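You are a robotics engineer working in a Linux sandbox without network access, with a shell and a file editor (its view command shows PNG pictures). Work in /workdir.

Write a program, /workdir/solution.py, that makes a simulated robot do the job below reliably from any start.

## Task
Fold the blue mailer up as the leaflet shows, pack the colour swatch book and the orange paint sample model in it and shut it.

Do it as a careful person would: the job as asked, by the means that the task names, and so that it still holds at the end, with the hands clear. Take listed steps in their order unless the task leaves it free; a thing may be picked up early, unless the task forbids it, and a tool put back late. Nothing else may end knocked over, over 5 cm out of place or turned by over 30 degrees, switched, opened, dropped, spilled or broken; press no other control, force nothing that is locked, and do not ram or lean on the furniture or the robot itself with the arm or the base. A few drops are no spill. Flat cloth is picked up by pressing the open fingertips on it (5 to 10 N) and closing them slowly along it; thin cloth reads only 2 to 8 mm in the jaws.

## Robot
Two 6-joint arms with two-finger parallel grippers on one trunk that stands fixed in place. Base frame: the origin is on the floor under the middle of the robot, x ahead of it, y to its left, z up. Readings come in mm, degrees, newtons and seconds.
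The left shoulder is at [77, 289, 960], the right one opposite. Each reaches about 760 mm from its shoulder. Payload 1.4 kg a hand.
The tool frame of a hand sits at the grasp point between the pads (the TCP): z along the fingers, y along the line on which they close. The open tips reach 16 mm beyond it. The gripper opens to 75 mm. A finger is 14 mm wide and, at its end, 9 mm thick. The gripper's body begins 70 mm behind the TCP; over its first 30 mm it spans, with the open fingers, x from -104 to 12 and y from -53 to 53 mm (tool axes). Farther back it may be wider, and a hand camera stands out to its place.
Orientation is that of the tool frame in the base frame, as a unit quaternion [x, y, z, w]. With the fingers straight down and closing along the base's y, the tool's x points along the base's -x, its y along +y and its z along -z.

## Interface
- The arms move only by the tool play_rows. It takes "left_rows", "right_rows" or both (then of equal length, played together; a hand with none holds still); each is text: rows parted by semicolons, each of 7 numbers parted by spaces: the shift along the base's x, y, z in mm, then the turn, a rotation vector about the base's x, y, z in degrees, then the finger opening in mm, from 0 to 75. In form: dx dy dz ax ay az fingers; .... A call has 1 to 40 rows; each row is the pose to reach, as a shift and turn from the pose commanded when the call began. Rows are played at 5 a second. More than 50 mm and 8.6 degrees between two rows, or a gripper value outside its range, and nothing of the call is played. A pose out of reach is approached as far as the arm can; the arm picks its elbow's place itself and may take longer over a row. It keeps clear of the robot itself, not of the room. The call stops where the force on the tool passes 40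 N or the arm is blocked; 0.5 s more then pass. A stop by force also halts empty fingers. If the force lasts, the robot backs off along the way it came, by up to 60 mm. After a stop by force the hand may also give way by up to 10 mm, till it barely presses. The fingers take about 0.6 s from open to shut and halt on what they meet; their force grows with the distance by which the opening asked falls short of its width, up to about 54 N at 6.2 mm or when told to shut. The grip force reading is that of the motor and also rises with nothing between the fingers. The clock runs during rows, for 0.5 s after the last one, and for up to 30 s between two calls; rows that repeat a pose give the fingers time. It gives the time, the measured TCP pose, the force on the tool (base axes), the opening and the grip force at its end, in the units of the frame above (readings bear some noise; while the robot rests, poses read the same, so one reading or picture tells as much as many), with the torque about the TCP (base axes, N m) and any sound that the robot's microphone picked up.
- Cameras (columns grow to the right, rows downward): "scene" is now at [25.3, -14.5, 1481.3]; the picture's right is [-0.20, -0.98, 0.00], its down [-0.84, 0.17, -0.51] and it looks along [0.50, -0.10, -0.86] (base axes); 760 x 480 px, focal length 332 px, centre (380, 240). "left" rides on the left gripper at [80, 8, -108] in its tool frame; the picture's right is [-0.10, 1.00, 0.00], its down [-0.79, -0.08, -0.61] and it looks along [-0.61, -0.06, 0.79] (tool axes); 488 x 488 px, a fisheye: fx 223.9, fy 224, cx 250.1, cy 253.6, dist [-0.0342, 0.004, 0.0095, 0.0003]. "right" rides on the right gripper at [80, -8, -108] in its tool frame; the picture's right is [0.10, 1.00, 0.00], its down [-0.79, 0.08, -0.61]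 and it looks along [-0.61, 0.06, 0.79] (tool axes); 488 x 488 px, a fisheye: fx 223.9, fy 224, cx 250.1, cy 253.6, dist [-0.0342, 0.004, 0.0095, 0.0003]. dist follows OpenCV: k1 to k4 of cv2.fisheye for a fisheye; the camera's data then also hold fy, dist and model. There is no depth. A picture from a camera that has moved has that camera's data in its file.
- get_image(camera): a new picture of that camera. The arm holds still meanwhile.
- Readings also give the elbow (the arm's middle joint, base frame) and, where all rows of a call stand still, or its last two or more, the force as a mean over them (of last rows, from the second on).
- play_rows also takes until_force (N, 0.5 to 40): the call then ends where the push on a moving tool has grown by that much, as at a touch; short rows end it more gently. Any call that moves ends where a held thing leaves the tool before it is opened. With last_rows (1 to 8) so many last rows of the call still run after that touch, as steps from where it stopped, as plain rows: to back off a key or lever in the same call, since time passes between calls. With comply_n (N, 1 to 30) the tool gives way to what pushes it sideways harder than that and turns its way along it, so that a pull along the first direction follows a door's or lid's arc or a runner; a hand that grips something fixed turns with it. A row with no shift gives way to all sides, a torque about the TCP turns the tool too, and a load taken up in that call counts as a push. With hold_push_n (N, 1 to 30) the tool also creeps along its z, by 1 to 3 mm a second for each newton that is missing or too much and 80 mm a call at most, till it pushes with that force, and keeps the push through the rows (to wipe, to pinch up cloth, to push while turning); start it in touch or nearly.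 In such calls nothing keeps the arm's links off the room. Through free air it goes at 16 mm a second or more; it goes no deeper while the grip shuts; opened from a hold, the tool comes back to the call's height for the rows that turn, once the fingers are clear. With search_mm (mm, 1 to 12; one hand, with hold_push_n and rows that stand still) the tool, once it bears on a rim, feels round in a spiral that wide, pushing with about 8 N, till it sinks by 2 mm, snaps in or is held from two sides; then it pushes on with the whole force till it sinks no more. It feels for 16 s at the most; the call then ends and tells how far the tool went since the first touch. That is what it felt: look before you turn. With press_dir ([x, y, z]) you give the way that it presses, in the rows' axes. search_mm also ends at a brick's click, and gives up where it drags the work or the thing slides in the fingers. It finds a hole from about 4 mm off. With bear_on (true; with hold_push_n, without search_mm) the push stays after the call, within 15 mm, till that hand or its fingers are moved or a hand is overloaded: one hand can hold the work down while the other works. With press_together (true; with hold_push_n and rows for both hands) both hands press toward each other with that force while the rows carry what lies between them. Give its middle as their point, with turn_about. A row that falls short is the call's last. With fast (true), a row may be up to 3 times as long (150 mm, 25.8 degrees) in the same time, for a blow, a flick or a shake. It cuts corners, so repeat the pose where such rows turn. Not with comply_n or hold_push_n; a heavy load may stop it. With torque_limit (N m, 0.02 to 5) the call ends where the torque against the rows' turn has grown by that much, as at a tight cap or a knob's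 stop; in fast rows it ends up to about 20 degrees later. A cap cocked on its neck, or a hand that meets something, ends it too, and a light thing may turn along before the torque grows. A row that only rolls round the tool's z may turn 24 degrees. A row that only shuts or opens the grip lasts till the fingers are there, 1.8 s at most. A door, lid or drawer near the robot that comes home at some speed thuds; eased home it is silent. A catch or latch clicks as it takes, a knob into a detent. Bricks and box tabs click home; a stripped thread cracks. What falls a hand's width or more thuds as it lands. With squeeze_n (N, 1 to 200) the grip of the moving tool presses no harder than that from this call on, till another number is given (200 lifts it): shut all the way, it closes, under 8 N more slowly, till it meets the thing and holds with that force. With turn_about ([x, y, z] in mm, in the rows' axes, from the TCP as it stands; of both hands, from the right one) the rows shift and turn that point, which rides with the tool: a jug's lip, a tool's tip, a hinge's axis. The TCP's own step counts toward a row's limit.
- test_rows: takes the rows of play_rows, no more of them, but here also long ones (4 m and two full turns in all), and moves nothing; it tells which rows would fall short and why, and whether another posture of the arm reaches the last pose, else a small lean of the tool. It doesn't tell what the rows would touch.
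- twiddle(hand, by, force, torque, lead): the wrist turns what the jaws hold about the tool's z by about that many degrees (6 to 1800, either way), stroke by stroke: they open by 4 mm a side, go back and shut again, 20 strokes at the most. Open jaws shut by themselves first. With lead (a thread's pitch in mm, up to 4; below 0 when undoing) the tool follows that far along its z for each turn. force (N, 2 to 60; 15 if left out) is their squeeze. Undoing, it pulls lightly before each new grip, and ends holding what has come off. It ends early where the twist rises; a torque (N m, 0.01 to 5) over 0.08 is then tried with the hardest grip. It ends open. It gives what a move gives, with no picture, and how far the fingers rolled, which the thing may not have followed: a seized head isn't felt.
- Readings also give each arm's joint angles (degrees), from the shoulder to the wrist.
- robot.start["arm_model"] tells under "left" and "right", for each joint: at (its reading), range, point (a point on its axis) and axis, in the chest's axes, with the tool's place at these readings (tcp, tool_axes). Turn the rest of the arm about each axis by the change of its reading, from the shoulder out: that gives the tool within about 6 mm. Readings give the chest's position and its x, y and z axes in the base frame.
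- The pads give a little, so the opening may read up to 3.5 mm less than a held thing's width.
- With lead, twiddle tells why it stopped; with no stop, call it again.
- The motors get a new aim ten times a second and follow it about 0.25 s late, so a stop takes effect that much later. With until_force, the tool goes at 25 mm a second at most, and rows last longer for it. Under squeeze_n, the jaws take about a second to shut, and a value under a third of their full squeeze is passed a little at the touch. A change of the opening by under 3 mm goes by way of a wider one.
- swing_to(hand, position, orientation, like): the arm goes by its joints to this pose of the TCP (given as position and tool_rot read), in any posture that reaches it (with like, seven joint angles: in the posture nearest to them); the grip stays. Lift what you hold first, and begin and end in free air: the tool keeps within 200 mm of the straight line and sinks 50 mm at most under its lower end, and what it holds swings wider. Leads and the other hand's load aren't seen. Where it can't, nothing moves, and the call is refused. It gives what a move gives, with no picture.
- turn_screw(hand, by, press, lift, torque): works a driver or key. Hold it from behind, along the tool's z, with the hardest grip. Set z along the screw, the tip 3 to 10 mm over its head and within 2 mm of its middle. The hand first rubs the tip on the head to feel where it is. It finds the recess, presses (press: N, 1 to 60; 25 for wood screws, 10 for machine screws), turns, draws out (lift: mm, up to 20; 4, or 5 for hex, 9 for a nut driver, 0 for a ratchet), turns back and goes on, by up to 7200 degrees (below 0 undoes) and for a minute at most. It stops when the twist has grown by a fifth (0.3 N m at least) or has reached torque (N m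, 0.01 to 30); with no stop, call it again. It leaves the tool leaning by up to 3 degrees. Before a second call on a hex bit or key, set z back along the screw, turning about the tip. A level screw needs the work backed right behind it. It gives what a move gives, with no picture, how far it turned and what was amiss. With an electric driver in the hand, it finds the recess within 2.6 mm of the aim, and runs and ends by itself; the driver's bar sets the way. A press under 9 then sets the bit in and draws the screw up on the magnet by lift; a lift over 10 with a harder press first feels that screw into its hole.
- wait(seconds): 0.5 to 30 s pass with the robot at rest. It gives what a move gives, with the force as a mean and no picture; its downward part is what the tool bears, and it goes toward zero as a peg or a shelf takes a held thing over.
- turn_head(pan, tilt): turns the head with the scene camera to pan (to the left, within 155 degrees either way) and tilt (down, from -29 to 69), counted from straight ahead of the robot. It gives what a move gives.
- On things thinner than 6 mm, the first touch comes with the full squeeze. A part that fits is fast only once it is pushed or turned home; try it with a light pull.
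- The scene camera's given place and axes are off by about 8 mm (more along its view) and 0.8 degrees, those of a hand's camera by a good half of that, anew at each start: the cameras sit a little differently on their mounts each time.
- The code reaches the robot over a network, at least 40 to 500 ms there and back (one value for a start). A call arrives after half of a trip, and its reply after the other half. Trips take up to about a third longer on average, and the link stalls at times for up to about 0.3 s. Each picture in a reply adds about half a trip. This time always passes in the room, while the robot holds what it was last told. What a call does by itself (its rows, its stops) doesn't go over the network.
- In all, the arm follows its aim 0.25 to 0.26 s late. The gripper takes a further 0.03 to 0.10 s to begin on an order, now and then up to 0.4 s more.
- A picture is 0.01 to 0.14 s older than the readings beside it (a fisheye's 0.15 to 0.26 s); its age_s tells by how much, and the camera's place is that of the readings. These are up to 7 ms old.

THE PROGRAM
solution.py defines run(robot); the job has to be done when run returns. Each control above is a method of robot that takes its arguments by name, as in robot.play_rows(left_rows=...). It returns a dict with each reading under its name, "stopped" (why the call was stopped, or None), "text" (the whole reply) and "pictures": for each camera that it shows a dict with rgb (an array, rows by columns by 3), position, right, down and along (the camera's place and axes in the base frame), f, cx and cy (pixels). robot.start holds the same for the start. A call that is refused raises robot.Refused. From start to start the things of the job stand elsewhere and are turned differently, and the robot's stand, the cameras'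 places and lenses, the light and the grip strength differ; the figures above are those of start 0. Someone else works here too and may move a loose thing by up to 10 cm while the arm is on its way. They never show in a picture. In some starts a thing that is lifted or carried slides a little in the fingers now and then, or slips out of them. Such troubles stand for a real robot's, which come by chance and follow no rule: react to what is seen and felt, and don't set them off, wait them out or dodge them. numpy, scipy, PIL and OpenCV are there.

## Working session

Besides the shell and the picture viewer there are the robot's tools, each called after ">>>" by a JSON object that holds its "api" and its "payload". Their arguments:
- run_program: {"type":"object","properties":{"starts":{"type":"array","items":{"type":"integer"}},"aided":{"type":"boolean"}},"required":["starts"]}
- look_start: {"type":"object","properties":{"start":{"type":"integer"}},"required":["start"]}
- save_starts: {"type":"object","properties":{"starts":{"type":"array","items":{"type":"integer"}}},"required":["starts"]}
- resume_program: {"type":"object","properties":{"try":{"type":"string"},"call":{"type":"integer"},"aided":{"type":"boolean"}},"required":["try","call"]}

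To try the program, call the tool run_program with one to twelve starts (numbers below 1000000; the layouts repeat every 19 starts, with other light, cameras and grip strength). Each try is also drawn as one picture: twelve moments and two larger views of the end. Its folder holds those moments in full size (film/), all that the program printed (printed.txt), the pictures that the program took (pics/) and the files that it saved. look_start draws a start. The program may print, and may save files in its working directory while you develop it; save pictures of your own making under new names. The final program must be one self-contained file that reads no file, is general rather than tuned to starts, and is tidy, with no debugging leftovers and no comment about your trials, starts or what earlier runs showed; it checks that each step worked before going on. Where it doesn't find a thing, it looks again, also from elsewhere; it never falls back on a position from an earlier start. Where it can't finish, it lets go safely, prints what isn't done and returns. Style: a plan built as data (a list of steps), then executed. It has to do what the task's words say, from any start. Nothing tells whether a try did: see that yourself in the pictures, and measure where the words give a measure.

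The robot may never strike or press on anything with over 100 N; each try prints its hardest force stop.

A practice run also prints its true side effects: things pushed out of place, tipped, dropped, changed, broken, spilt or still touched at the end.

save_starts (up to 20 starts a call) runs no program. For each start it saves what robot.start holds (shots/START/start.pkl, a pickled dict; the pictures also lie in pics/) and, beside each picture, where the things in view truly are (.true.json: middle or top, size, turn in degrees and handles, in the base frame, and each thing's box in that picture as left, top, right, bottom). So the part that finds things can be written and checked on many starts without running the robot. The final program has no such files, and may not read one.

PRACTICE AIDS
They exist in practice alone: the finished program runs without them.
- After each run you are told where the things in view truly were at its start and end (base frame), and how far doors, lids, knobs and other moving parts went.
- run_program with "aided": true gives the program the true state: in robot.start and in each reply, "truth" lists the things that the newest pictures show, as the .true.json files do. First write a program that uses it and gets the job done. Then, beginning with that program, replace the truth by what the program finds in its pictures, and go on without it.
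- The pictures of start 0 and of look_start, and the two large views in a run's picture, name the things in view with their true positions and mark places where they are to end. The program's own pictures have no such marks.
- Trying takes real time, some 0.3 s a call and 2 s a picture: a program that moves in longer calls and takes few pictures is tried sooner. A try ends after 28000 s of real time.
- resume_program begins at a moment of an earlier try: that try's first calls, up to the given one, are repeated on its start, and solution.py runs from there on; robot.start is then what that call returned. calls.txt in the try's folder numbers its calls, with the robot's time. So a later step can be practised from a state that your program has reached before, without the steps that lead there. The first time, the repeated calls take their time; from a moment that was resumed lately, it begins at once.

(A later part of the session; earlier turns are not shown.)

>>> {"api": "run_program", "payload": {"starts": [61,19,25,37], "aided": true}}

```text
start 61: the program ran to its end; ended at 313 s after 171 calls; force stops 0; side effects: none; picture: runs/028_start61/film.png
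truly, at the start (base frame, mm): blue mailer middle [452.0, 178.0, 741.0], turned -66.0 degrees; colour swatch book middle [567.0, -295.0, 752.0], turned -179.0 degrees; blue mailer inside top [456.0, 180.0, 743.0], turned -66.0 degrees; orange paint sample model middle [562.0, -219.0, 753.0], turned -174.0 degrees; blue mailer left inner wall middle [376.0, 348.0, 741.0], turned to -0.0 degrees (shut 90.0, open 0.0); blue mailer left wall top middle [390.0, 318.0, 741.0], turned to -0.0 degrees (shut 90.0, open 0.0); blue mailer left outer wall middle [404.0, 287.0, 741.0], turned to -0.0 degrees (shut 90.0, open 0.0); blue mailer left back ear middle [482.0, 309.0, 741.0], turned to 0.0 degrees (shut 90.0, open 0.0); blue mailer left front ear middle [335.0, 243.0, 741.0], turned to -0.0 degrees (shut 90.0, open 0.0); blue mailer left lid wing middle [560.0, 335.0, 741.0], turned to 0.0 degrees (shut 90.0, open 0.0); white sample tray middle [565.0, -259.0, 745.0], turned -177.0 degrees; blue mailer back wall middle [527.0, 211.0, 741.0], turned to -0.0 degrees (shut 90.0, open 0.0); blue mailer front wall middle [377.0, 145.0, 741.0], turned to 0.0 degrees (shut 90.0, open 0.0); blue mailer lid middle [600.0, 244.0, 741.0], turned to -0.0 degrees (shut 90.0, open 0.0)
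truly, at the end (base frame, mm): blue mailer middle [508.0, 32.0, 741.0], turned -117.0 degrees; colour swatch book middle [567.0, -295.0, 752.0], turned -179.0 degrees; blue mailer inside top [511.0, 30.0, 743.0], turned -117.0 degrees; orange paint sample model middle [562.0, -219.0, 753.0], turned -174.0 degrees; white sample tray middle [565.0, -259.0, 745.0], turned -177.0 degrees; blue mailer right wall top middle [450.0, -81.0, 792.0], turned to 39.2 degrees (shut 90.0, open 0.0); blue mailer left front ear middle [504.0, 155.0, 769.0], turned to -1.2 degrees (shut 90.0, open 0.0); blue mailer right inner wall middle [462.0, -56.0, 806.0], turned to 69.6 degrees (shut 90.0, open 0.0); blue mailer right lid wing middle [540.0, -96.0, 847.0], turned to -0.2 degrees (shut 90.0, open 0.0); blue mailer right outer wall middle [458.0, -64.0, 765.0], turned to 50.9 degrees (shut 90.0, open 0.0); blue mailer front wall middle [455.0, 59.0, 770.0], turned to 73.7 degrees (shut 90.0, open 0.0); blue mailer right front ear middle [434.0, -28.0, 776.0], turned to 84.1 degrees (shut 90.0, open 0.0); blue mailer right back ear middle [504.0, -63.0, 777.0], turned to 87.3 degrees (shut 90.0, open 0.0); blue mailer left inner wall middle [593.0, 197.0, 743.0], turned to 0.2 degrees (shut 90.0, open 0.0); blue mailer left wall top middle [578.0, 168.0, 742.0], turned to 0.4 degrees (shut 90.0, open 0.0); blue mailer left outer wall middle [562.0, 138.0, 742.0], turned to 0.6 degrees (shut 90.0, open 0.0)
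truly, parts that move: blue mailer left inner wall turns from 90 (shut) to 0 (open) degrees: -0 at the start, -0 to 0.2 on the way, 0.2 at the end; blue mailer left wall top turns from 90 (shut) to 0 (open) degrees: -0 at the start, -0 to 0.4 on the way, 0.4 at the end; blue mailer left outer wall turns from 90 (shut) to 0 (open) degrees: -0 at the start, -0 to 2 on the way, 0.6 at the end; blue mailer left back ear turns from 90 (shut) to 0 (open) degrees: 0 at the start, -1.1 to 1.6 on the way, -1 at the end; blue mailer left front ear turns from 90 (shut) to 0 (open) degrees: -0 at the start, -11.4 to -0 on the way, -1.2 at the end; blue mailer left lid wing turns from 90 (shut) to 0 (open) degrees: 0 at the start, 0 to 1.4 on the way, 1 at the end; blue mailer back wall turns from 90 (shut) to 0 (open) degrees: -0 at the start, -0 to 138.2 on the way, 69.3 at the end; blue mailer front wall turns from 90 (shut) to 0 (open) degrees: 0 at the start, 0 to 142 on the way, 73.7 at the end

start 19: the program ran to its end; ended at 152 s after 72 calls; force stops 0; side effects: sample box is still touched; sample box front is still touched; sample box lid is still touched; sample box flap is still touched; picture: runs/028_start19/film.png
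truly, at the start (base frame, mm): blue mailer middle [473.0, 72.0, 741.0], turned -33.0 degrees; colour swatch book middle [445.0, -289.0, 752.0], turned 86.0 degrees; blue mailer inside top [475.0, 75.0, 743.0], turned -33.0 degrees; orange paint sample model middle [521.0, -292.0, 753.0], turned 91.0 degrees; blue mailer left front ear middle [339.0, 63.0, 741.0], turned to -0.0 degrees (shut 90.0, open 0.0); blue mailer left outer wall middle [373.0, 137.0, 741.0], turned to -0.0 degrees (shut 90.0, open 0.0); blue mailer left wall top middle [345.0, 155.0, 741.0], turned to -0.0 degrees (shut 90.0, open 0.0); blue mailer left inner wall middle [317.0, 173.0, 741.0], turned to -0.0 degrees (shut 90.0, open 0.0); blue mailer front wall middle [428.0, 4.0, 741.0], turned to 0.0 degrees (shut 90.0, open 0.0); blue mailer left back ear middle [427.0, 198.0, 741.0], turned to 0.0 degrees (shut 90.0, open 0.0); blue mailer back wall middle [518.0, 141.0, 741.0], turned to -0.0 degrees (shut 90.0, open 0.0); blue mailer left lid wing middle [478.0, 262.0, 741.0], turned to 0.0 degrees (shut 90.0, open 0.0); blue mailer right front ear middle [519.0, -54.0, 741.0], turned to -0.0 degrees (shut 90.0, open 0.0); blue mailer right outer wall middle [573.0, 7.0, 741.0], turned to -0.0 degrees (shut 90.0, open 0.0); blue mailer lid middle [561.0, 208.0, 741.0], turned to -0.0 degrees (shut 90.0, open 0.0); blue mailer right back ear middle [607.0, 81.0, 741.0], turned to 0.0 degrees (shut 90.0, open 0.0)
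truly, at the end (base frame, mm): blue mailer middle [385.0, 64.0, 746.0], turned -118.0 degrees; colour swatch book middle [445.0, -289.0, 752.0], turned 86.0 degrees; blue mailer inside top [388.0, 63.0, 748.0], turned -118.0 degrees; orange paint sample model middle [521.0, -292.0, 753.0], turned 91.0 degrees; blue mailer front wall middle [331.0, 94.0, 770.0], turned to 74.8 degrees (shut 90.0, open 0.0); blue mailer tuck flap middle [400.0, 56.0, 934.0], turned to -5.3 degrees (shut 90.0, open 0.0); blue mailer right lid wing middle [365.0, -38.0, 859.0], turned to 0.6 degrees (shut 90.0, open 0.0); blue mailer left front ear middle [382.0, 188.0, 769.0], turned to -1.1 degrees (shut 90.0, open 0.0); blue mailer lid middle [413.0, 49.0, 859.0], turned to 5.0 degrees (shut 90.0, open 0.0); blue mailer left outer wall middle [441.0, 169.0, 746.0], turned to 1.4 degrees (shut 90.0, open 0.0); blue mailer back wall middle [426.0, 42.0, 780.0], turned to 92.9 degrees (shut 90.0, open 0.0); blue mailer left back ear middle [478.0, 136.0, 779.0], turned to 0.1 degrees (shut 90.0, open 0.0); blue mailer left wall top middle [457.0, 199.0, 747.0], turned to 0.0 degrees (shut 90.0, open 0.0); blue mailer left lid wing middle [460.0, 136.0, 859.0], turned to 0.1 degrees (shut 90.0, open 0.0); blue mailer right back ear middle [375.0, -53.0, 779.0], turned to 0.6 degrees (shut 90.0, open 0.0); blue mailer right front ear middle [279.0, -1.0, 769.0], turned to -1.1 degrees (shut 90.0, open 0.0)
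truly, parts that move: blue mailer left front ear turns from 90 (shut) to 0 (open) degrees: -0 at the start, -6.4 to -0 on the way, -1.1 at the end; blue mailer left outer wall turns from 90 (shut) to 0 (open) degrees: -0 at the start, -0 to 1.7 on the way, 1.4 at the end; blue mailer left wall top turns from 90 (shut) to 0 (open) degrees: -0 at the start, -0 to -0 on the way, 0 at the end; blue mailer left inner wall turns from 90 (shut) to 0 (open) degrees: -0 at the start, -0 to -0 on the way, -0 at the end; blue mailer front wall turns from 90 (shut) to 0 (open) degrees: 0 at the start, 0 to 139.3 on the way, 74.8 at the end; blue mailer left back ear turns from 90 (shut) to 0 (open) degrees: 0 at the start, 0 to 0.1 on the way, 0.1 at the end; blue mailer back wall turns from 90 (shut) to 0 (open) degrees: -0 at the start, -0.2 to 92.9 on the way, 92.9 at the end; blue mailer left lid wing turns from 90 (shut) to 0 (open) degrees: 0 at the start, 0 to 0.1 on the way, 0.1 at the end

start 25: the program ran to its end; ended at 37 s after 20 calls; force stops 1, the hardest at 40 N; side effects: none; picture: runs/028_start25/film.png
truly, at the start (base frame, mm): blue mailer middle [481.0, 114.0, 741.0], turned -77.0 degrees; colour swatch book middle [475.0, -227.0, 752.0], turned -91.0 degrees; blue mailer inside top [485.0, 115.0, 743.0], turned -77.0 degrees; orange paint sample model middle [399.0, -228.0, 753.0], turned -86.0 degrees; blue mailer left inner wall middle [438.0, 295.0, 741.0], turned to -0.0 degrees (shut 90.0, open 0.0); blue mailer left wall top middle [446.0, 263.0, 741.0], turned to -0.0 degrees (shut 90.0, open 0.0); blue mailer left outer wall middle [454.0, 230.0, 741.0], turned to -0.0 degrees (shut 90.0, open 0.0); blue mailer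 left front ear middle [378.0, 200.0, 741.0], turned to -0.0 degrees (shut 90.0, open 0.0); blue mailer left back ear middle [535.0, 237.0, 741.0], turned to 0.0 degrees (shut 90.0, open 0.0); white sample tray middle [439.0, -228.0, 745.0], turned -89.0 degrees; blue mailer left lid wing middle [616.0, 248.0, 741.0], turned to 0.0 degrees (shut 90.0, open 0.0)
truly, at the end (base frame, mm): blue mailer middle [482.0, 113.0, 742.0], turned -75.0 degrees; colour swatch book middle [475.0, -227.0, 752.0], turned -91.0 degrees; blue mailer inside top [486.0, 114.0, 743.0], turned -75.0 degrees; orange paint sample model middle [399.0, -228.0, 753.0], turned -86.0 degrees; blue mailer left front ear middle [378.0, 197.0, 750.0], turned to 0.0 degrees (shut 90.0, open 0.0); blue mailer front wall middle [404.0, 92.0, 750.0], turned to 16.7 degrees (shut 90.0, open 0.0); blue mailer left outer wall middle [452.0, 228.0, 742.0], turned to 0.4 degrees (shut 90.0, open 0.0); blue mailer left wall top middle [443.0, 261.0, 742.0], turned to -0.0 degrees (shut 90.0, open 0.0); blue mailer left inner wall middle [435.0, 292.0, 742.0], turned to -0.0 degrees (shut 90.0, open 0.0); blue mailer left back ear middle [533.0, 237.0, 742.0], turned to 0.1 degrees (shut 90.0, open 0.0); blue mailer back wall middle [562.0, 133.0, 742.0], turned to -0.0 degrees (shut 90.0, open 0.0); blue mailer right front ear middle [433.0, -11.0, 750.0], turned to -0.0 degrees (shut 90.0, open 0.0); blue mailer right outer wall middle [512.0, -2.0, 742.0], turned to 0.2 degrees (shut 90.0, open 0.0); blue mailer right back ear middle [587.0, 29.0, 742.0], turned to 0.0 degrees (shut 90.0, open 0.0); blue mailer right wall top middle [521.0, -35.0, 742.0], turned to -0.0 degrees (shut 90.0, open 0.0);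 blue mailer left lid wing middle [614.0, 250.0, 742.0], turned to 0.0 degrees (shut 90.0, open 0.0)
truly, parts that move: blue mailer left inner wall turns from 90 (shut) to 0 (open) degrees: -0 at the start, -0 to -0 on the way, -0 at the end; blue mailer left wall top turns from 90 (shut) to 0 (open) degrees: -0 at the start, -0 to -0 on the way, -0 at the end; blue mailer left outer wall turns from 90 (shut) to 0 (open) degrees: -0 at the start, -0 to 0.4 on the way, 0.4 at the end; blue mailer left front ear turns from 90 (shut) to 0 (open) degrees: -0 at the start, -0 to -0 on the way, 0 at the end; blue mailer left back ear turns from 90 (shut) to 0 (open) degrees: 0 at the start, 0 to 0.1 on the way, 0.1 at the end; blue mailer left lid wing turns from 90 (shut) to 0 (open) degrees: 0 at the start, 0 to 0 on the way, 0 at the end; blue mailer front wall turns from 90 (shut) to 0 (open) degrees: 0 at the start, 0 to 16.7 on the way, 16.7 at the end; blue mailer back wall turns from 90 (shut) to 0 (open) degrees: -0 at the start, -0 to -0 on the way, -0 at the end

start 37: the program ran to its end; ended at 319 s after 173 calls; force stops 0; side effects: none; picture: runs/028_start37/film.png
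truly, at the start (base frame, mm): blue mailer middle [461.0, 132.0, 741.0], turned -63.0 degrees; colour swatch book middle [522.0, -256.0, 752.0], turned -155.0 degrees; blue mailer inside top [465.0, 134.0, 743.0], turned -63.0 degrees; orange paint sample model middle [487.0, -188.0, 753.0], turned -150.0 degrees; blue mailer left front ear middle [340.0, 191.0, 741.0], turned to -0.0 degrees (shut 90.0, open 0.0); blue mailer front wall middle [388.0, 95.0, 741.0], turned to 0.0 degrees (shut 90.0, open 0.0); blue mailer left outer wall middle [406.0, 238.0, 741.0], turned to -0.0 degrees (shut 90.0, open 0.0); blue mailer left wall top middle [391.0, 268.0, 741.0], turned to -0.0 degrees (shut 90.0, open 0.0); blue mailer left inner wall middle [376.0, 297.0, 741.0], turned to -0.0 degrees (shut 90.0, open 0.0); blue mailer left back ear middle [483.0, 264.0, 741.0], turned to 0.0 degrees (shut 90.0, open 0.0); blue mailer back wall middle [534.0, 170.0, 741.0], turned to -0.0 degrees (shut 90.0, open 0.0); blue mailer right front ear middle [439.0, 0.0, 741.0], turned to -0.0 degrees (shut 90.0, open 0.0); blue mailer right outer wall middle [516.0, 26.0, 741.0], turned to -0.0 degrees (shut 90.0, open 0.0); blue mailer left lid wing middle [560.0, 295.0, 741.0], turned to 0.0 degrees (shut 90.0, open 0.0); blue mailer right back ear middle [582.0, 73.0, 741.0], turned to 0.0 degrees (shut 90.0, open 0.0); blue mailer right wall top middle [531.0, -4.0, 741.0], turned to -0.0 degrees (shut 90.0, open 0.0)
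truly, at the end (base frame, mm): blue mailer middle [475.0, 94.0, 741.0], turned -98.0 degrees; colour swatch book middle [522.0, -256.0, 752.0], turned -155.0 degrees; blue mailer inside top [479.0, 94.0, 743.0], turned -98.0 degrees; orange paint sample model middle [487.0, -188.0, 753.0], turned -150.0 degrees; blue mailer left front ear middle [432.0, 209.0, 770.0], turned to -1.0 degrees (shut 90.0, open 0.0); blue mailer left inner wall middle [500.0, 278.0, 743.0], turned to 0.7 degrees (shut 90.0, open 0.0); blue mailer left wall top middle [496.0, 246.0, 742.0], turned to 0.9 degrees (shut 90.0, open 0.0); white sample tray middle [505.0, -224.0, 745.0], turned -153.0 degrees; blue mailer left outer wall middle [491.0, 212.0, 742.0], turned to 0.5 degrees (shut 90.0, open 0.0); blue mailer front wall middle [418.0, 102.0, 771.0], turned to 77.7 degrees (shut 90.0, open 0.0); blue mailer left lid wing middle [576.0, 181.0, 846.0], turned to 1.1 degrees (shut 90.0, open 0.0); blue mailer left back ear middle [552.0, 192.0, 768.0], turned to -0.9 degrees (shut 90.0, open 0.0); blue mailer lid middle [563.0, 82.0, 846.0], turned to 3.9 degrees (shut 90.0, open 0.0); blue mailer tuck flap middle [586.0, 79.0, 919.0], turned to -0.2 degrees (shut 90.0, open 0.0); blue mailer back wall middle [537.0, 86.0, 770.0], turned to 68.5 degrees (shut 90.0, open 0.0); blue mailer right front ear middle [428.0, 13.0, 775.0], turned to 84.5 degrees (shut 90.0, open 0.0)
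truly, parts that move: blue mailer left front ear turns from 90 (shut) to 0 (open) degrees: -0 at the start, -7.2 to 0.2 on the way, -1 at the end; blue mailer front wall turns from 90 (shut) to 0 (open) degrees: 0 at the start, 0 to 140 on the way, 77.7 at the end; blue mailer left outer wall turns from 90 (shut) to 0 (open) degrees: -0 at the start, -0 to 2.2 on the way, 0.5 at the end; blue mailer left wall top turns from 90 (shut) to 0 (open) degrees: -0 at the start, -0 to 0.9 on the way, 0.9 at the end; blue mailer left inner wall turns from 90 (shut) to 0 (open) degrees: -0 at the start, -0 to 0.7 on the way, 0.7 at the end; blue mailer left back ear turns from 90 (shut) to 0 (open) degrees: 0 at the start, -1.1 to 1.8 on the way, -0.9 at the end; blue mailer back wall turns from 90 (shut) to 0 (open) degrees: -0 at the start, -0.2 to 139.2 on the way, 68.5 at the end; blue mailer right front ear turns from 90 (shut) to 0 (open) degrees: -0 at the start, -7.2 to 143 on the way, 84.5 at the end
```

```bash
cd /workdir && ./lg 4
```

```text
/workdir/runs/028_start19
7 look left 0.98 [-3.6 15.1 -6.2]
11 touch [2.3 2.3] l[-57 -81 1] F[1 1 9] op75 err[0 0 y0] | 
16 squeezed 5.1 l[-59 -87 -1] F[1 -0 18] op62 err[-1 -4 y0] | 
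17 lift 7.2 l[-60 -71 16] F[-1 -5 17] op54 err[0 -4 y0] | F=40
27 squeezed 0.1 l[-59 -88 -4] F[-0 0 21] op60 err[-1 -6 y0] | F=17
28 lift 8.9 l[-60 -70 13] F[-1 -4 19] op52 err[-1 -6 y0] | F=59
36 scoop 24 l[-56 -75 22] F[3 -3 -2] op40 err[0 0 y-1] | F=29
37 pinch l[-55 -72 29] F[0 -0 1] op2 err[1 6 y-1] | F=44
41 over l[-49 -18 27] F[-2 -1 3] op2 err[13 -14 y-1] z7 t7 | F=139 B=7 lfe=-6 rfe=-6
43 == front err[2 -8 y-1] | F=81 B=-0 lfe=-1 rfe=-1
48 look left 0.95 [11. 3.4 -0.7]
49 pinch l[-57 -56 24] F[-0 0 1] op2 err[1 -1 y0] | 
59 press l[-24 -22 1] F[-0 -2 17] op0 err[1 -1 y1] z5 t5 | F=77 B=7 lid=5
TROUBLE back right hand out of reach, approached as far as the arm can: r ['fold_back:240', 'ease:129']
FAILED Trouble('left hand out of reach, approached as far as the arm can: row 1 (row 1: the arm would meet the other arm; short by 26.0 mm and 5.0 degrees)') ['whole:18', 'back_off:37', 'go:
70 END err[0 1 y2] z5 t5 | F=75 B=92 lid=6 fl=-5
t 148.2
/workdir/runs/028_start25
7 look left 0.98 [-8.2 -0.1 -1.6]
11 touch [1.4 1.3] l[-55 -82 1] F[-0 1 9] op75 err[0 0 y0] | 
16 squeezed 9.3 l[-60 -88 -1] F[-0 -1 20] op63 err[-0 -5 y1] | 
17 STOP stopped in row 10 (left hand): the force on the tool passed its limit at 40
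TROUBLE front stopped in row 10 (left hand): the force on the tool passed ['fold_front:213', 'take:133']
FAILED Trouble("a pose is out of the left arm's reach") ['whole:18', 'back_off:37', 'go:121', 'command:18', 'command:94']
18 END err[1 1 y2] | F=17
t 33.2
/workdir/runs/028_start37
7 look left 0.98 [-8.9 5.8 -2.4]
11 touch [3.1 3.1] l[-55 -81 -1] F[-0 -1 6] op75 err[0 0 y0] | 
16 squeezed 13.8 l[-54 -82 -5] F[-0 -2 17] op66 err[0 -2 y0] | 
17 lift 12.9 l[-62 -73 13] F[-3 -5 16] op51 err[2 2 y0] | F=46
25 scoop 24 l[-55 -78 19] F[-2 -2 1] op40 err[-0 0 y-1] | F=21
26 pinch l[-55 -71 30] F[0 -0 1] op3 err[1 11 y-1] | F=42
30 over l[-54 -17 25] F[-2 -0 3] op3 err[8 -14 y1] z4 t4 | F=140 B=4 lfe=-7 rfe=-7
32 == front err[1 -9 y-0] z5 t2 | F=81 B=-0 lfe=-1 rfe=-1
38 look left 0.96 [11.7 8.3 -2.2]
39 pinch l[-56 -55 28] F[0 0 1] op2 err[-0 2 y0] | 
49 press l[-27 -23 -2] F[1 -2 15] op0 err[1 1 y1] z4 t4 | B=6 lid=4
59 back held r[48 -5 151] F[0 3 1] op0 err[2 -0 y0] z4 t4 | F=77 B=108
63 == back err[0 0 y0] | F=72 B=52 lid=0
67 pinch r[36 142 120] F[0 0 -0] op2 err[1 -1 y1] | 
71 back over r[35 -79 85] F[1 -0 4] op2 err[-4 -8 y1] | B=139 lid=15 rbe=-7
75 == set back err[-0 -0 y-0] | B=81 lid=5 rbe=-1
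78 pinch r[55 -60 26] F[2 0 1] op2 err[1 -1 y0] | 
85 pinch l[-56 -60 27] F[-0 -1 0] op3 err[-0 2 y-0] | 
101 ear held r[60 -21 23] F[2 0 1] op0 err[-1 0 y1] | F=88 rfe=143
106 == right front ear err[0 0 y0] | B=78 rfe=85
122 ear held r[52 32 25] F[2 -1 1] op0 err[0 1 y1] | B=70 rbe=150
127 == right back ear err[-0 0 y-0] | rfe=74 rbe=88
137 side 65 r[136 -9 87] F[0 1 -1] op0 err[1 1 y0] | F=78 rfe=80 ro=59 rt=12 ri=6
147 roll 90 r[68 -13 62] F[2 -1 2] op56 err[-0 -0 y-0] | F=89 rfe=90 rbe=98 ro=90 rt=70 ri=30
151 roll 135 r[72 -8 34] F[2 -2 2] op43 err[-0 -0 y-0] | rbe=88 ro=88 rt=67 ri=71
153 roll 160 r[81 -8 28] F[-3 2 6] op20 err[-0 -0 y-0] | rt=60 ri=104
156 roll 178 r[86 -7 24] F[1 -3 4] op9 err[-0 1 y-0] | ro=90 rt=54 ri=124
157 squeeze r[85 -7 25] F[-1 -0 1] op8 err[-0 1 y-0] | 
158 let go r[90 -13 86] F[-3 1 -1] op30 err[2 0 y-0] | rfe=85 ro=52 rt=38 ri=71
163 press 5 r[79 -5 70] F[-2 -1 8] op0 err[0 1 y0] | rbe=95 ri=77
TROUBLE right side right hand out of reach, approached as far as the arm can: r ['fold_side:318', 'go:121']
170 AFTER err[-0 0 y0] | F=78 B=68 lid=4 rfe=84 rbe=88 ro=51 rt=38 ri=70
171 == right side err[-0 0 y0] | 
FAILED Trouble('no lock') ['whole:23']
171 END err[-0 0 y0] | F=78 B=68 lid=4 rfe=84 rbe=88 ro=51 rt=38 ri=70
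t 315.0
/workdir/runs/028_start61
11 touch [ 0. -0.5] l[-54 -82 -0] F[-1 -1 9] op75 err[-0 -0 y0] | 
16 squeezed 7.8 l[-55 -86 -1] F[1 -0 20] op62 err[-1 -4 y0] | 
17 lift 8.7 l[-56 -76 23] F[-0 -5 19] op54 err[-1 -4 y0] | F=45
25 scoop 24 l[-56 -92 17] F[-1 -17 16] op40 err[0 0 y0] | F=20
26 pinch l[-58 -69 29] F[-0 -1 0] op3 err[-1 10 y-1] z2 t1 | F=42
30 over l[-56 -18 30] F[-2 -0 4] op3 err[0 2 y-0] z3 t3 | F=142 B=3 lfe=-11 rfe=-11
32 == front err[0 -1 y-0] | F=80 B=0 lfe=-1 rfe=-1
38 pinch l[-57 -54 27] F[-0 -0 0] op2 err[0 1 y0] | 
48 press l[-28 -22 3] F[0 -1 18] op0 err[0 0 y1] z6 t6 | B=7 lid=4
58 back held r[49 0 153] F[1 4 1] op0 err[5 -10 y-9] | F=63 B=103 fl=-8
62 == back err[0 0 y0] | F=67 B=52 lid=1 fl=-0
66 pinch r[38 143 118] F[2 -1 0] op2 err[-0 -0 y0] | 
70 back over r[30 -78 84] F[0 -1 3] op2 err[-8 6 y2] | B=138 lid=16 rbe=-5
74 == set back err[-0 -0 y0] | B=80 lid=5 rbe=-1
77 pinch r[56 -62 26] F[1 -0 0] op2 err[-0 1 y1] | 
84 pinch l[-54 -61 26] F[0 -1 0] op2 err[0 -0 y0] | 
100 ear held r[59 -22 21] F[3 0 0] op0 err[-0 0 y0] z2 t1 | F=89 rfe=143
105 == right front ear err[0 -0 y-0] | B=76 rfe=84
121 ear held r[54 31 23] F[2 -1 1] op0 err[-0 0 y0] | B=69 rbe=150
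126 == right back ear err[-0 0 y0] | rbe=89
136 side 65 r[132 -10 89] F[1 0 -0] op0 err[-1 0 y-0] | F=77 ro=61 rt=8 ri=6
146 roll 90 r[69 -2 64] F[3 -1 1] op56 err[-0 0 y0] | F=87 rfe=90 rbe=99 ro=90 rt=73 ri=23
150 roll 135 r[71 -11 33] F[-0 1 2] op43 err[-0 0 y0] | rbe=88 ro=88 rt=68 ri=69
153 roll 160 r[80 -10 24] F[5 -1 2] op22 err[-0 0 y0] | rt=58 ri=105
156 roll 178 r[85 -10 23] F[-3 -0 6] op10 err[-1 -1 y-0] | ro=90 ri=122
157 squeeze r[88 -9 24] F[3 -1 1] op8 err[1 -1 y-0] | 
158 let go r[87 -11 83] F[1 0 -2] op30 err[3 -1 y-0] z2 t1 | rfe=85 ro=52 rt=40 ri=70
TROUBLE right side right hand out of reach, approached as far as the arm can: r ['fold_side:316', 'ease:129']
168 AFTER err[0 0 y0] | F=74 B=69 lid=4 rfe=84 rbe=87 ro=51 rt=39 ri=70
169 == right side err[0 0 y0] | 
FAILED Trouble('no lock') ['whole:23']
169 END err[0 0 y0] | F=74 B=69 lid=4 rfe=84 rbe=87 ro=51 rt=39 ri=70
t 309.0
15:01
```

```bash
cd /workdir && cat exp_A2.py; grep -n "def sidewall" -A32 xr.py; cut -c1-200 runs/020_start4/log.txt | tail -22
```

```text
import sys; sys.path.insert(0,'/workdir')
from xq import *
def FP(f,g=0,F=0,x=0,psi=0,fl=0,s=20,dz=0,back=0):
    t,R=pinch(frames({'F':f})['F'],(x,-51.5-s),(-sn(psi),cs(psi)),fl); return (t+[0,0,dz]-R[:,2]*back,R,g,(0,0,-F))
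RH=lambda f,**k:FP(f,x=50,psi=30,fl=1,s=25,**k)
def ear(b,h,name,to,ang,hold=10):
    sx=-1 if name[0]=='l' else 1; sy=-1 if name[1]=='f' else 1; Rt=Rx(-10*sy)@lean(90-90*sx,42,-90*sx)
    def P(e,up=0):
        T=frames({**ang,name:e})[name]; return (ap(T,[sx*125,sy*(51.5+28),-5])+[0,0,up],Rt,0)
    b.go(h,[P(-25,70)]); b.calib(h); b.go(h,[P(-25,30),P(-15)]); b.st('at ear',h)
    for lo,hi in ((-10,30),(30,75),(75,to)): b.follow(h,[P(e) for e in steps(lo,hi,12)],tag='ear%d'%hi)
    b.wait(hold); b.follow(h,[P(to-30),P(to-60)],keep=.5); b.go(h,[P(e) for e in steps(to-60,40,15)]+[P(40,90)]); b.st('ear rest',h)
def A2(b):
    b.wtool(R,(300,-250,950)); b.wtool(R,(400,-50,900),20); b.calib(R); b.wtool(R,(250,-350,950))
    c=Cr(b,'front wall',(-55,-51.5),(0,-1),61,flip=0)
    b.go(L,[c.P(30,60,0,75)]); b.calib(L); p=c.P(-9,1.25,-2,75,0,1); b.touch(L,p[0],p[1],75,off=p[4]); b.dz[L]-=1.25
    c.lift(to=38); c.pinch(d=20); b.dz[L]+=1.25; c.turn(90,0); P=lambda *a,**k:FP(*a,x=-55,s=23+15,**k)
    b.carry(L,P(90),(450,170),-25,3); b.go(L,[P(k,F=1) for k in steps(90,140)]); b.wait(10); b.st('over'); b.go(L,[P(k) for k in steps(140,75)])
    b.carry(L,P(75),(420,50),-92,3); b.go(L,[P(75,g=40)]*3); b.up(L,90); b.wtool(L,(300,350,950)); b.look('scene'); b.st('rest'); b.upd(); f=75 if b.dry else b.a()['F']
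    b.go(R,[RH(f,g=40,back=130,dz=30),RH(f,g=40,back=60)]); b.calib(R); b.go(R,[RH(f,g=30),RH(f,g=0),RH(f,g=0),RH(f,g=0)]); b.st('Rpinch',R)
    b.go(R,[RH(k,F=2) for k in steps(f,90)]+[RH(90,F=14)]*2); b.st('R90',R); b.upd(); b.mark('held')
    ear(b,L,'lfe',135,{'F':90}); b.look('scene'); b.upd(); b.mark('ear')
    S=lambda x,z,t,g=0:(A([x,0,z]),lean(180,t,180),g)
    b.go(L,[S(-225,70,35),S(-235,30,48)]); b.calib(L); b.go(R,[RH(90,dz=50)]); b.st('lifted',R)
    b.go(L,[S(-235,10,48),S(-196,10,48),S(-196,45,48)]); b.st('under')
    b.go(R,[RH(90,F=3),RH(90,F=14)]); b.st('down',R); b.look('scene')
    Q=lambda a,t:S(-88.3-105*cs(a)-4*sn(a),105*sn(a)-4*cs(a),t)
    for lo,hi in ((25,60),(60,90)): b.follow(L,[Q(a,np.interp(a,[30,90],[48,20])) for a in steps(lo,hi,10)],tag='side%d'%hi)
    b.look('scene'); b.mark('up'); roll(b)
def roll(b):
    def O(a,r=42,t=0,g=None):
        x=-85+r*sn(a)-2*cs(a); z=61+r*cs(a)+2*sn(a); g=max(0,x+91) if g is None else g
        return (A([x,0,z]),lean(180,t,180),g,Z,(0,-g/2,16))
    for lo,hi in ((0,45),(45,90),(90,125),(125,155),(155,175)):
        b.follow(L,[O(a,t=np.interp(a,[0,90],[20,0]),g=0 if a<40 else None) for a in steps(lo,hi,13)],tag='roll%d'%hi)
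        if hi in (90,175): b.look('scene',L)
    b.go(L,[(A([-85,0,19]),lean(180,0,180),g) for g in (8,0,0,0)]); b.st('squeeze'); b.mark('sq')
    b.go(L,[(A([-85,0,z]),lean(180,0,180),40) for z in (19,19,19,100)]); b.st('let go')
    b.go(R,[RH(90)]+[RH(90,g=40)]*4); b.st('R open',R); b.look('scene',L); b.mark('one')
def run(robot): main2(robot,A2)
116:def sidewall(b,h,s,lift,down):
117-    S,Q,O=sideways(s); b.upd()
118-    b.go(h,[S(-225,70,35,k=0),S(-235,30,48,k=0)]); b.calib(h); lift()
119-    b.go(h,[S(-235,10,48,k=0),S(-196,10,48,k=0),S(-196,45,48,k=0)]); b.st('under',h); down()
120-    for lo,hi in ((25,60),(60,90)): b.follow(h,[Q(a) for a in steps(lo,hi,10)],tag='side%d'%hi)
121-    for lo,hi in ((0,90),(90,135),(135,160),(160,178)): b.follow(h,[O(a) for a in steps(lo,hi,13)],tag='roll%d'%hi)
122-    b.go(h,[S(-85,19,0,g) for g in (8,0,0,0)]); b.st('squeeze',h)
123-    return S
54 under l tip -199 1 42 F -3 3 -1 op 0 box 1 -5 34 y0 t8 | F=83 lfe=89 lo=11 lt=6 li=5 
55 down r tip 53 -55 20 F 2 0 13 op 2 box -1 -1 1 y0 t0 | F=90 lfe=89 lo=18 lt=8 li=7 
 56  box [440.0, 60.0, 742.0] -90.0 0 | FW=90 LBE=1 LFE=89 LIW=7 LLW=1 LOW=18 LWT=8 RFE=-1
60 side60 l tip -144 -0 87 F -1 2 -1 op 0 box 0 0 1 y0 t0 | F=90 lfe=89 lo=52 lt=12 li=7 
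64 side90 l tip -93 -1 107 F -0 3 1 op 0 box 0 0 1 y0 t0 | F=90 lfe=89 lo=82 lt=10 li=5 
 65  box [440.0, 60.0, 742.0] -90.0 0 | FW=90 LBE=1 LFE=89 LIW=5 LLW=1 LOW=82 LWT=10 RFE=-1
MARK up 65
69 roll45 l tip -52 1 96 F 1 3 3 op 34 box 0 0 -0 y0 t0 | F=90 lfe=90 lo=90 lt=37 li=14 
73 roll90 l tip -44 0 64 F -1 -1 1 op 47 box 0 0 -0 y0 t0 | F=90 lfe=89 lo=85 lt=83 li=11 
 75  box [440.0, 60.0, 741.0] -90.0 0 | FW=90 LBE=1 LFE=89 LIW=11 LLW=1 LOW=85 LWT=83 RFE=-1
78 roll125 l tip -48 1 42 F -0 0 2 op 42 box 0 0 -0 y0 t0 | F=90 lfe=89 lo=88 lt=98 li=27 
81 roll155 l tip -63 0 24 F 0 -2 3 op 26 box 0 0 -0 y0 t0 | F=90 lfe=89 lo=90 lt=99 li=60 
   (left the tool, row 0)
   (left the tool, row 0)
85 roll175 l tip -76 -1 20 F 1 -1 2 op 12 box 0 0 1 y0 t0 | F=89 lfe=89 lo=90 lt=70 li=108 
 87  box [441.0, 63.0, 742.0] -90.0 0 | FW=89 LBE=1 LFE=90 LIW=108 LLW=1 LOW=90 LWT=70 RFE=-1
88 squeeze l tip -81 -1 20 F 1 -1 0 op 8 box -0 -1 1 y0 t0 | F=89 lfe=90 lo=90 lt=70 li=110 
MARK sq 88
89 let go l tip -85 -1 95 F -0 -0 -2 op 40 box -0 -1 1 y0 t0 | F=90 lfe=90 lo=90 lt=70 li=109 
90 R open r tip 14 -16 64 F 1 -1 -1 op 41 box -28 21 1 y0 t0 | F=85 lfe=90 lo=90 lt=70 li=109 
 92  box [462.0, 91.0, 742.0] -90.0 0 | FW=85 LBE=1 LFE=90 LIW=109 LLW=1 LOW=90 LWT=70 RFE=-1
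MARK one 92
```

```bash
cd /workdir && ls runs/028_start61/pics | tail -12; python3 - <<'E'
import pickle
L=pickle.load(open('runs/028_start61/log.pkl','rb'))
for i in range(153,162):
    c,k,r=L[i]; print(i+1,c,str(k)[:100]); print('   ',[ (a,str(b)[:200]) for a,b in r.items() if 'reach' in a or 'sound' in a])
print(L[156][2]['text'])
for t in L[156][2]['truth']:
    if 'right' in t['name']: print(t)
E
```

```text
174_right.json
174_right.png
190_right.json
190_right.png
193_scene.json
193_scene.png
198_scene.json
198_scene.png
199_scene.json
199_scene.png
200_scene.json
200_scene.png
154 play_rows {'right_rows': '1.44 -2.34 -2.38 0.49 -0.16 -0.16 15.98'}
    []
155 play_rows {'right_rows': '-0.67 -2.45 -2.36 0.39 -0.44 0.08 9.46'}
    []
156 play_rows {'right_rows': '-7.54 -7.17 -16.41 -1.17 1.97 0.18 9.46'}
    []
157 play_rows {'right_rows': '7.70 7.03 10.86 0.86 -1.51 -0.19 8.00;7.70 7.03 10.86 0.86 -1.51 -0.19 0.00;7.70 7.0
    []
158 play_rows {'right_rows': '0.00 0.00 0.00 0.00 0.00 0.00 30.00;0.00 0.00 0.00 0.00 0.00 0.00 30.00;0.00 0.00 0.
    []
159 play_rows {'right_rows': '0.00 0.00 0.00 0.00 -0.00 0.00 30.00;-3.08 -0.38 -0.61 -3.05 1.36 7.46 27.50;-5.51 -
    []
160 get_image {'camera': 'right'}
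    []
161 play_rows {'right_rows': '-8.51 1.14 -7.94 -0.42 1.09 -0.41 0.00;-17.01 2.27 -15.89 -0.84 2.17 -0.83 0.00;-25.
    []
162 play_rows {'right_rows': '-3.22 3.56 -7.78 0.17 0.15 0.04 0.00;-6.44 7.12 -15.56 0.34 0.29 0.07 0.00'}
    [('right hand out of reach, approached as far as the arm can', 'row 2 (row 2: the arm would meet the other arm; short by 7.0 mm and 0.0 degrees)')]
t: 287.6
left_position: [482.6, 119.6, 784.6]
left_tool_rot: [-0.504, 0.844, -0.113, -0.143]
left_force: [-0.3, -0.2, -0.8]
left_mean force: [-0.75, -0.1, 0.45]
left_torque: [0.12, -0.15, 0.13]
left_opening: 2.1
left_finger_force: 58.4
left_joint angles: [10.8, 58.6, 0.0, 68.4, 56.8, 69.3, 71.8]
left_elbow: [299.7, 254.4, 1094.7]
right_position: [451.8, -18.0, 783.4]
right_tool_rot: [0.253, 0.943, -0.024, 0.213]
right_force: [-2.2, -1.3, 0.9]
right_mean force: [-2.47, -1.94, 1.32]
right_torque: [-0.24, 0.09, -0.22]
right_opening: 8.0
right_finger_force: 52.0
right_joint angles: [38.5, 48.6, 0.0, 81.0, 37.5, 111.2, 66.1]
right_elbow: [228.8, -165.3, 1135.6]
right joints allow a turn about the tool's z of: [50.0, -30.0]
chest position: [0.0, 0.1, 960.1]
chest axes: [[1.0, 0.0, 0.0], [0.0, 1.0, 0.0], [0.0, 0.0, 1.0]]
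head pan, tilt: [0.3, 58.5]
{'name': 'blue mailer right inner wall', 'centre': [466.0, -30.0, 777.0], 'handles': [[466.0, -30.0, 754.0]], 'moves': 'turns', 'axis': [-0.89, 0.46, 0.0], 'pivot': [466.0, -30.0, 806.0], 'now': 122.9, 'shut_open': [90.0, 0.0]}
{'name': 'blue mailer right outer wall', 'centre': [464.0, -36.0, 772.0], 'moves': 'turns', 'axis': [-0.89, 0.46, 0.0], 'pivot': [464.0, -36.0, 742.0], 'now': 90.4, 'shut_open': [90.0, 0.0]}
{'name': 'blue mailer right front ear', 'centre': [438.0, -19.0, 772.0], 'handles': [[453.0, -27.0, 769.0]], 'moves': 'turns', 'axis': [-0.05, 0.02, 1.0], 'pivot': [418.0, -8.0, 773.0], 'now': 89.8, 'shut_open': [90.0, 0.0]}
{'name': 'blue mailer right wall top', 'centre': [465.0, -33.0, 804.0], 'moves': 'turns', 'axis': [-0.89, 0.46, 0.0], 'pivot': [464.0, -35.0, 803.0], 'now': 56.4, 'shut_open': [90.0, 0.0]}
{'name': 'blue mailer right back ear', 'centre': [502.0, -52.0, 777.0], 'handles': [[487.0, -44.0, 780.0]], 'moves': 'turns', 'axis': [-0.35, 0.18, -0.92], 'pivot': [522.0, -62.0, 770.0], 'now': 89.9, 'shut_open': [90.0, 0.0]}
{'name': 'blue mailer right lid wing', 'centre': [540.0, -87.0, 845.0], 'handles': [[533.0, -108.0, 854.0]], 'moves': 'turns', 'axis': [-0.28, 0.14, -0.95], 'pivot': [549.0, -67.0, 843.0], 'now': -0.2, 'shut_open': [90.0, 0.0]}
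```

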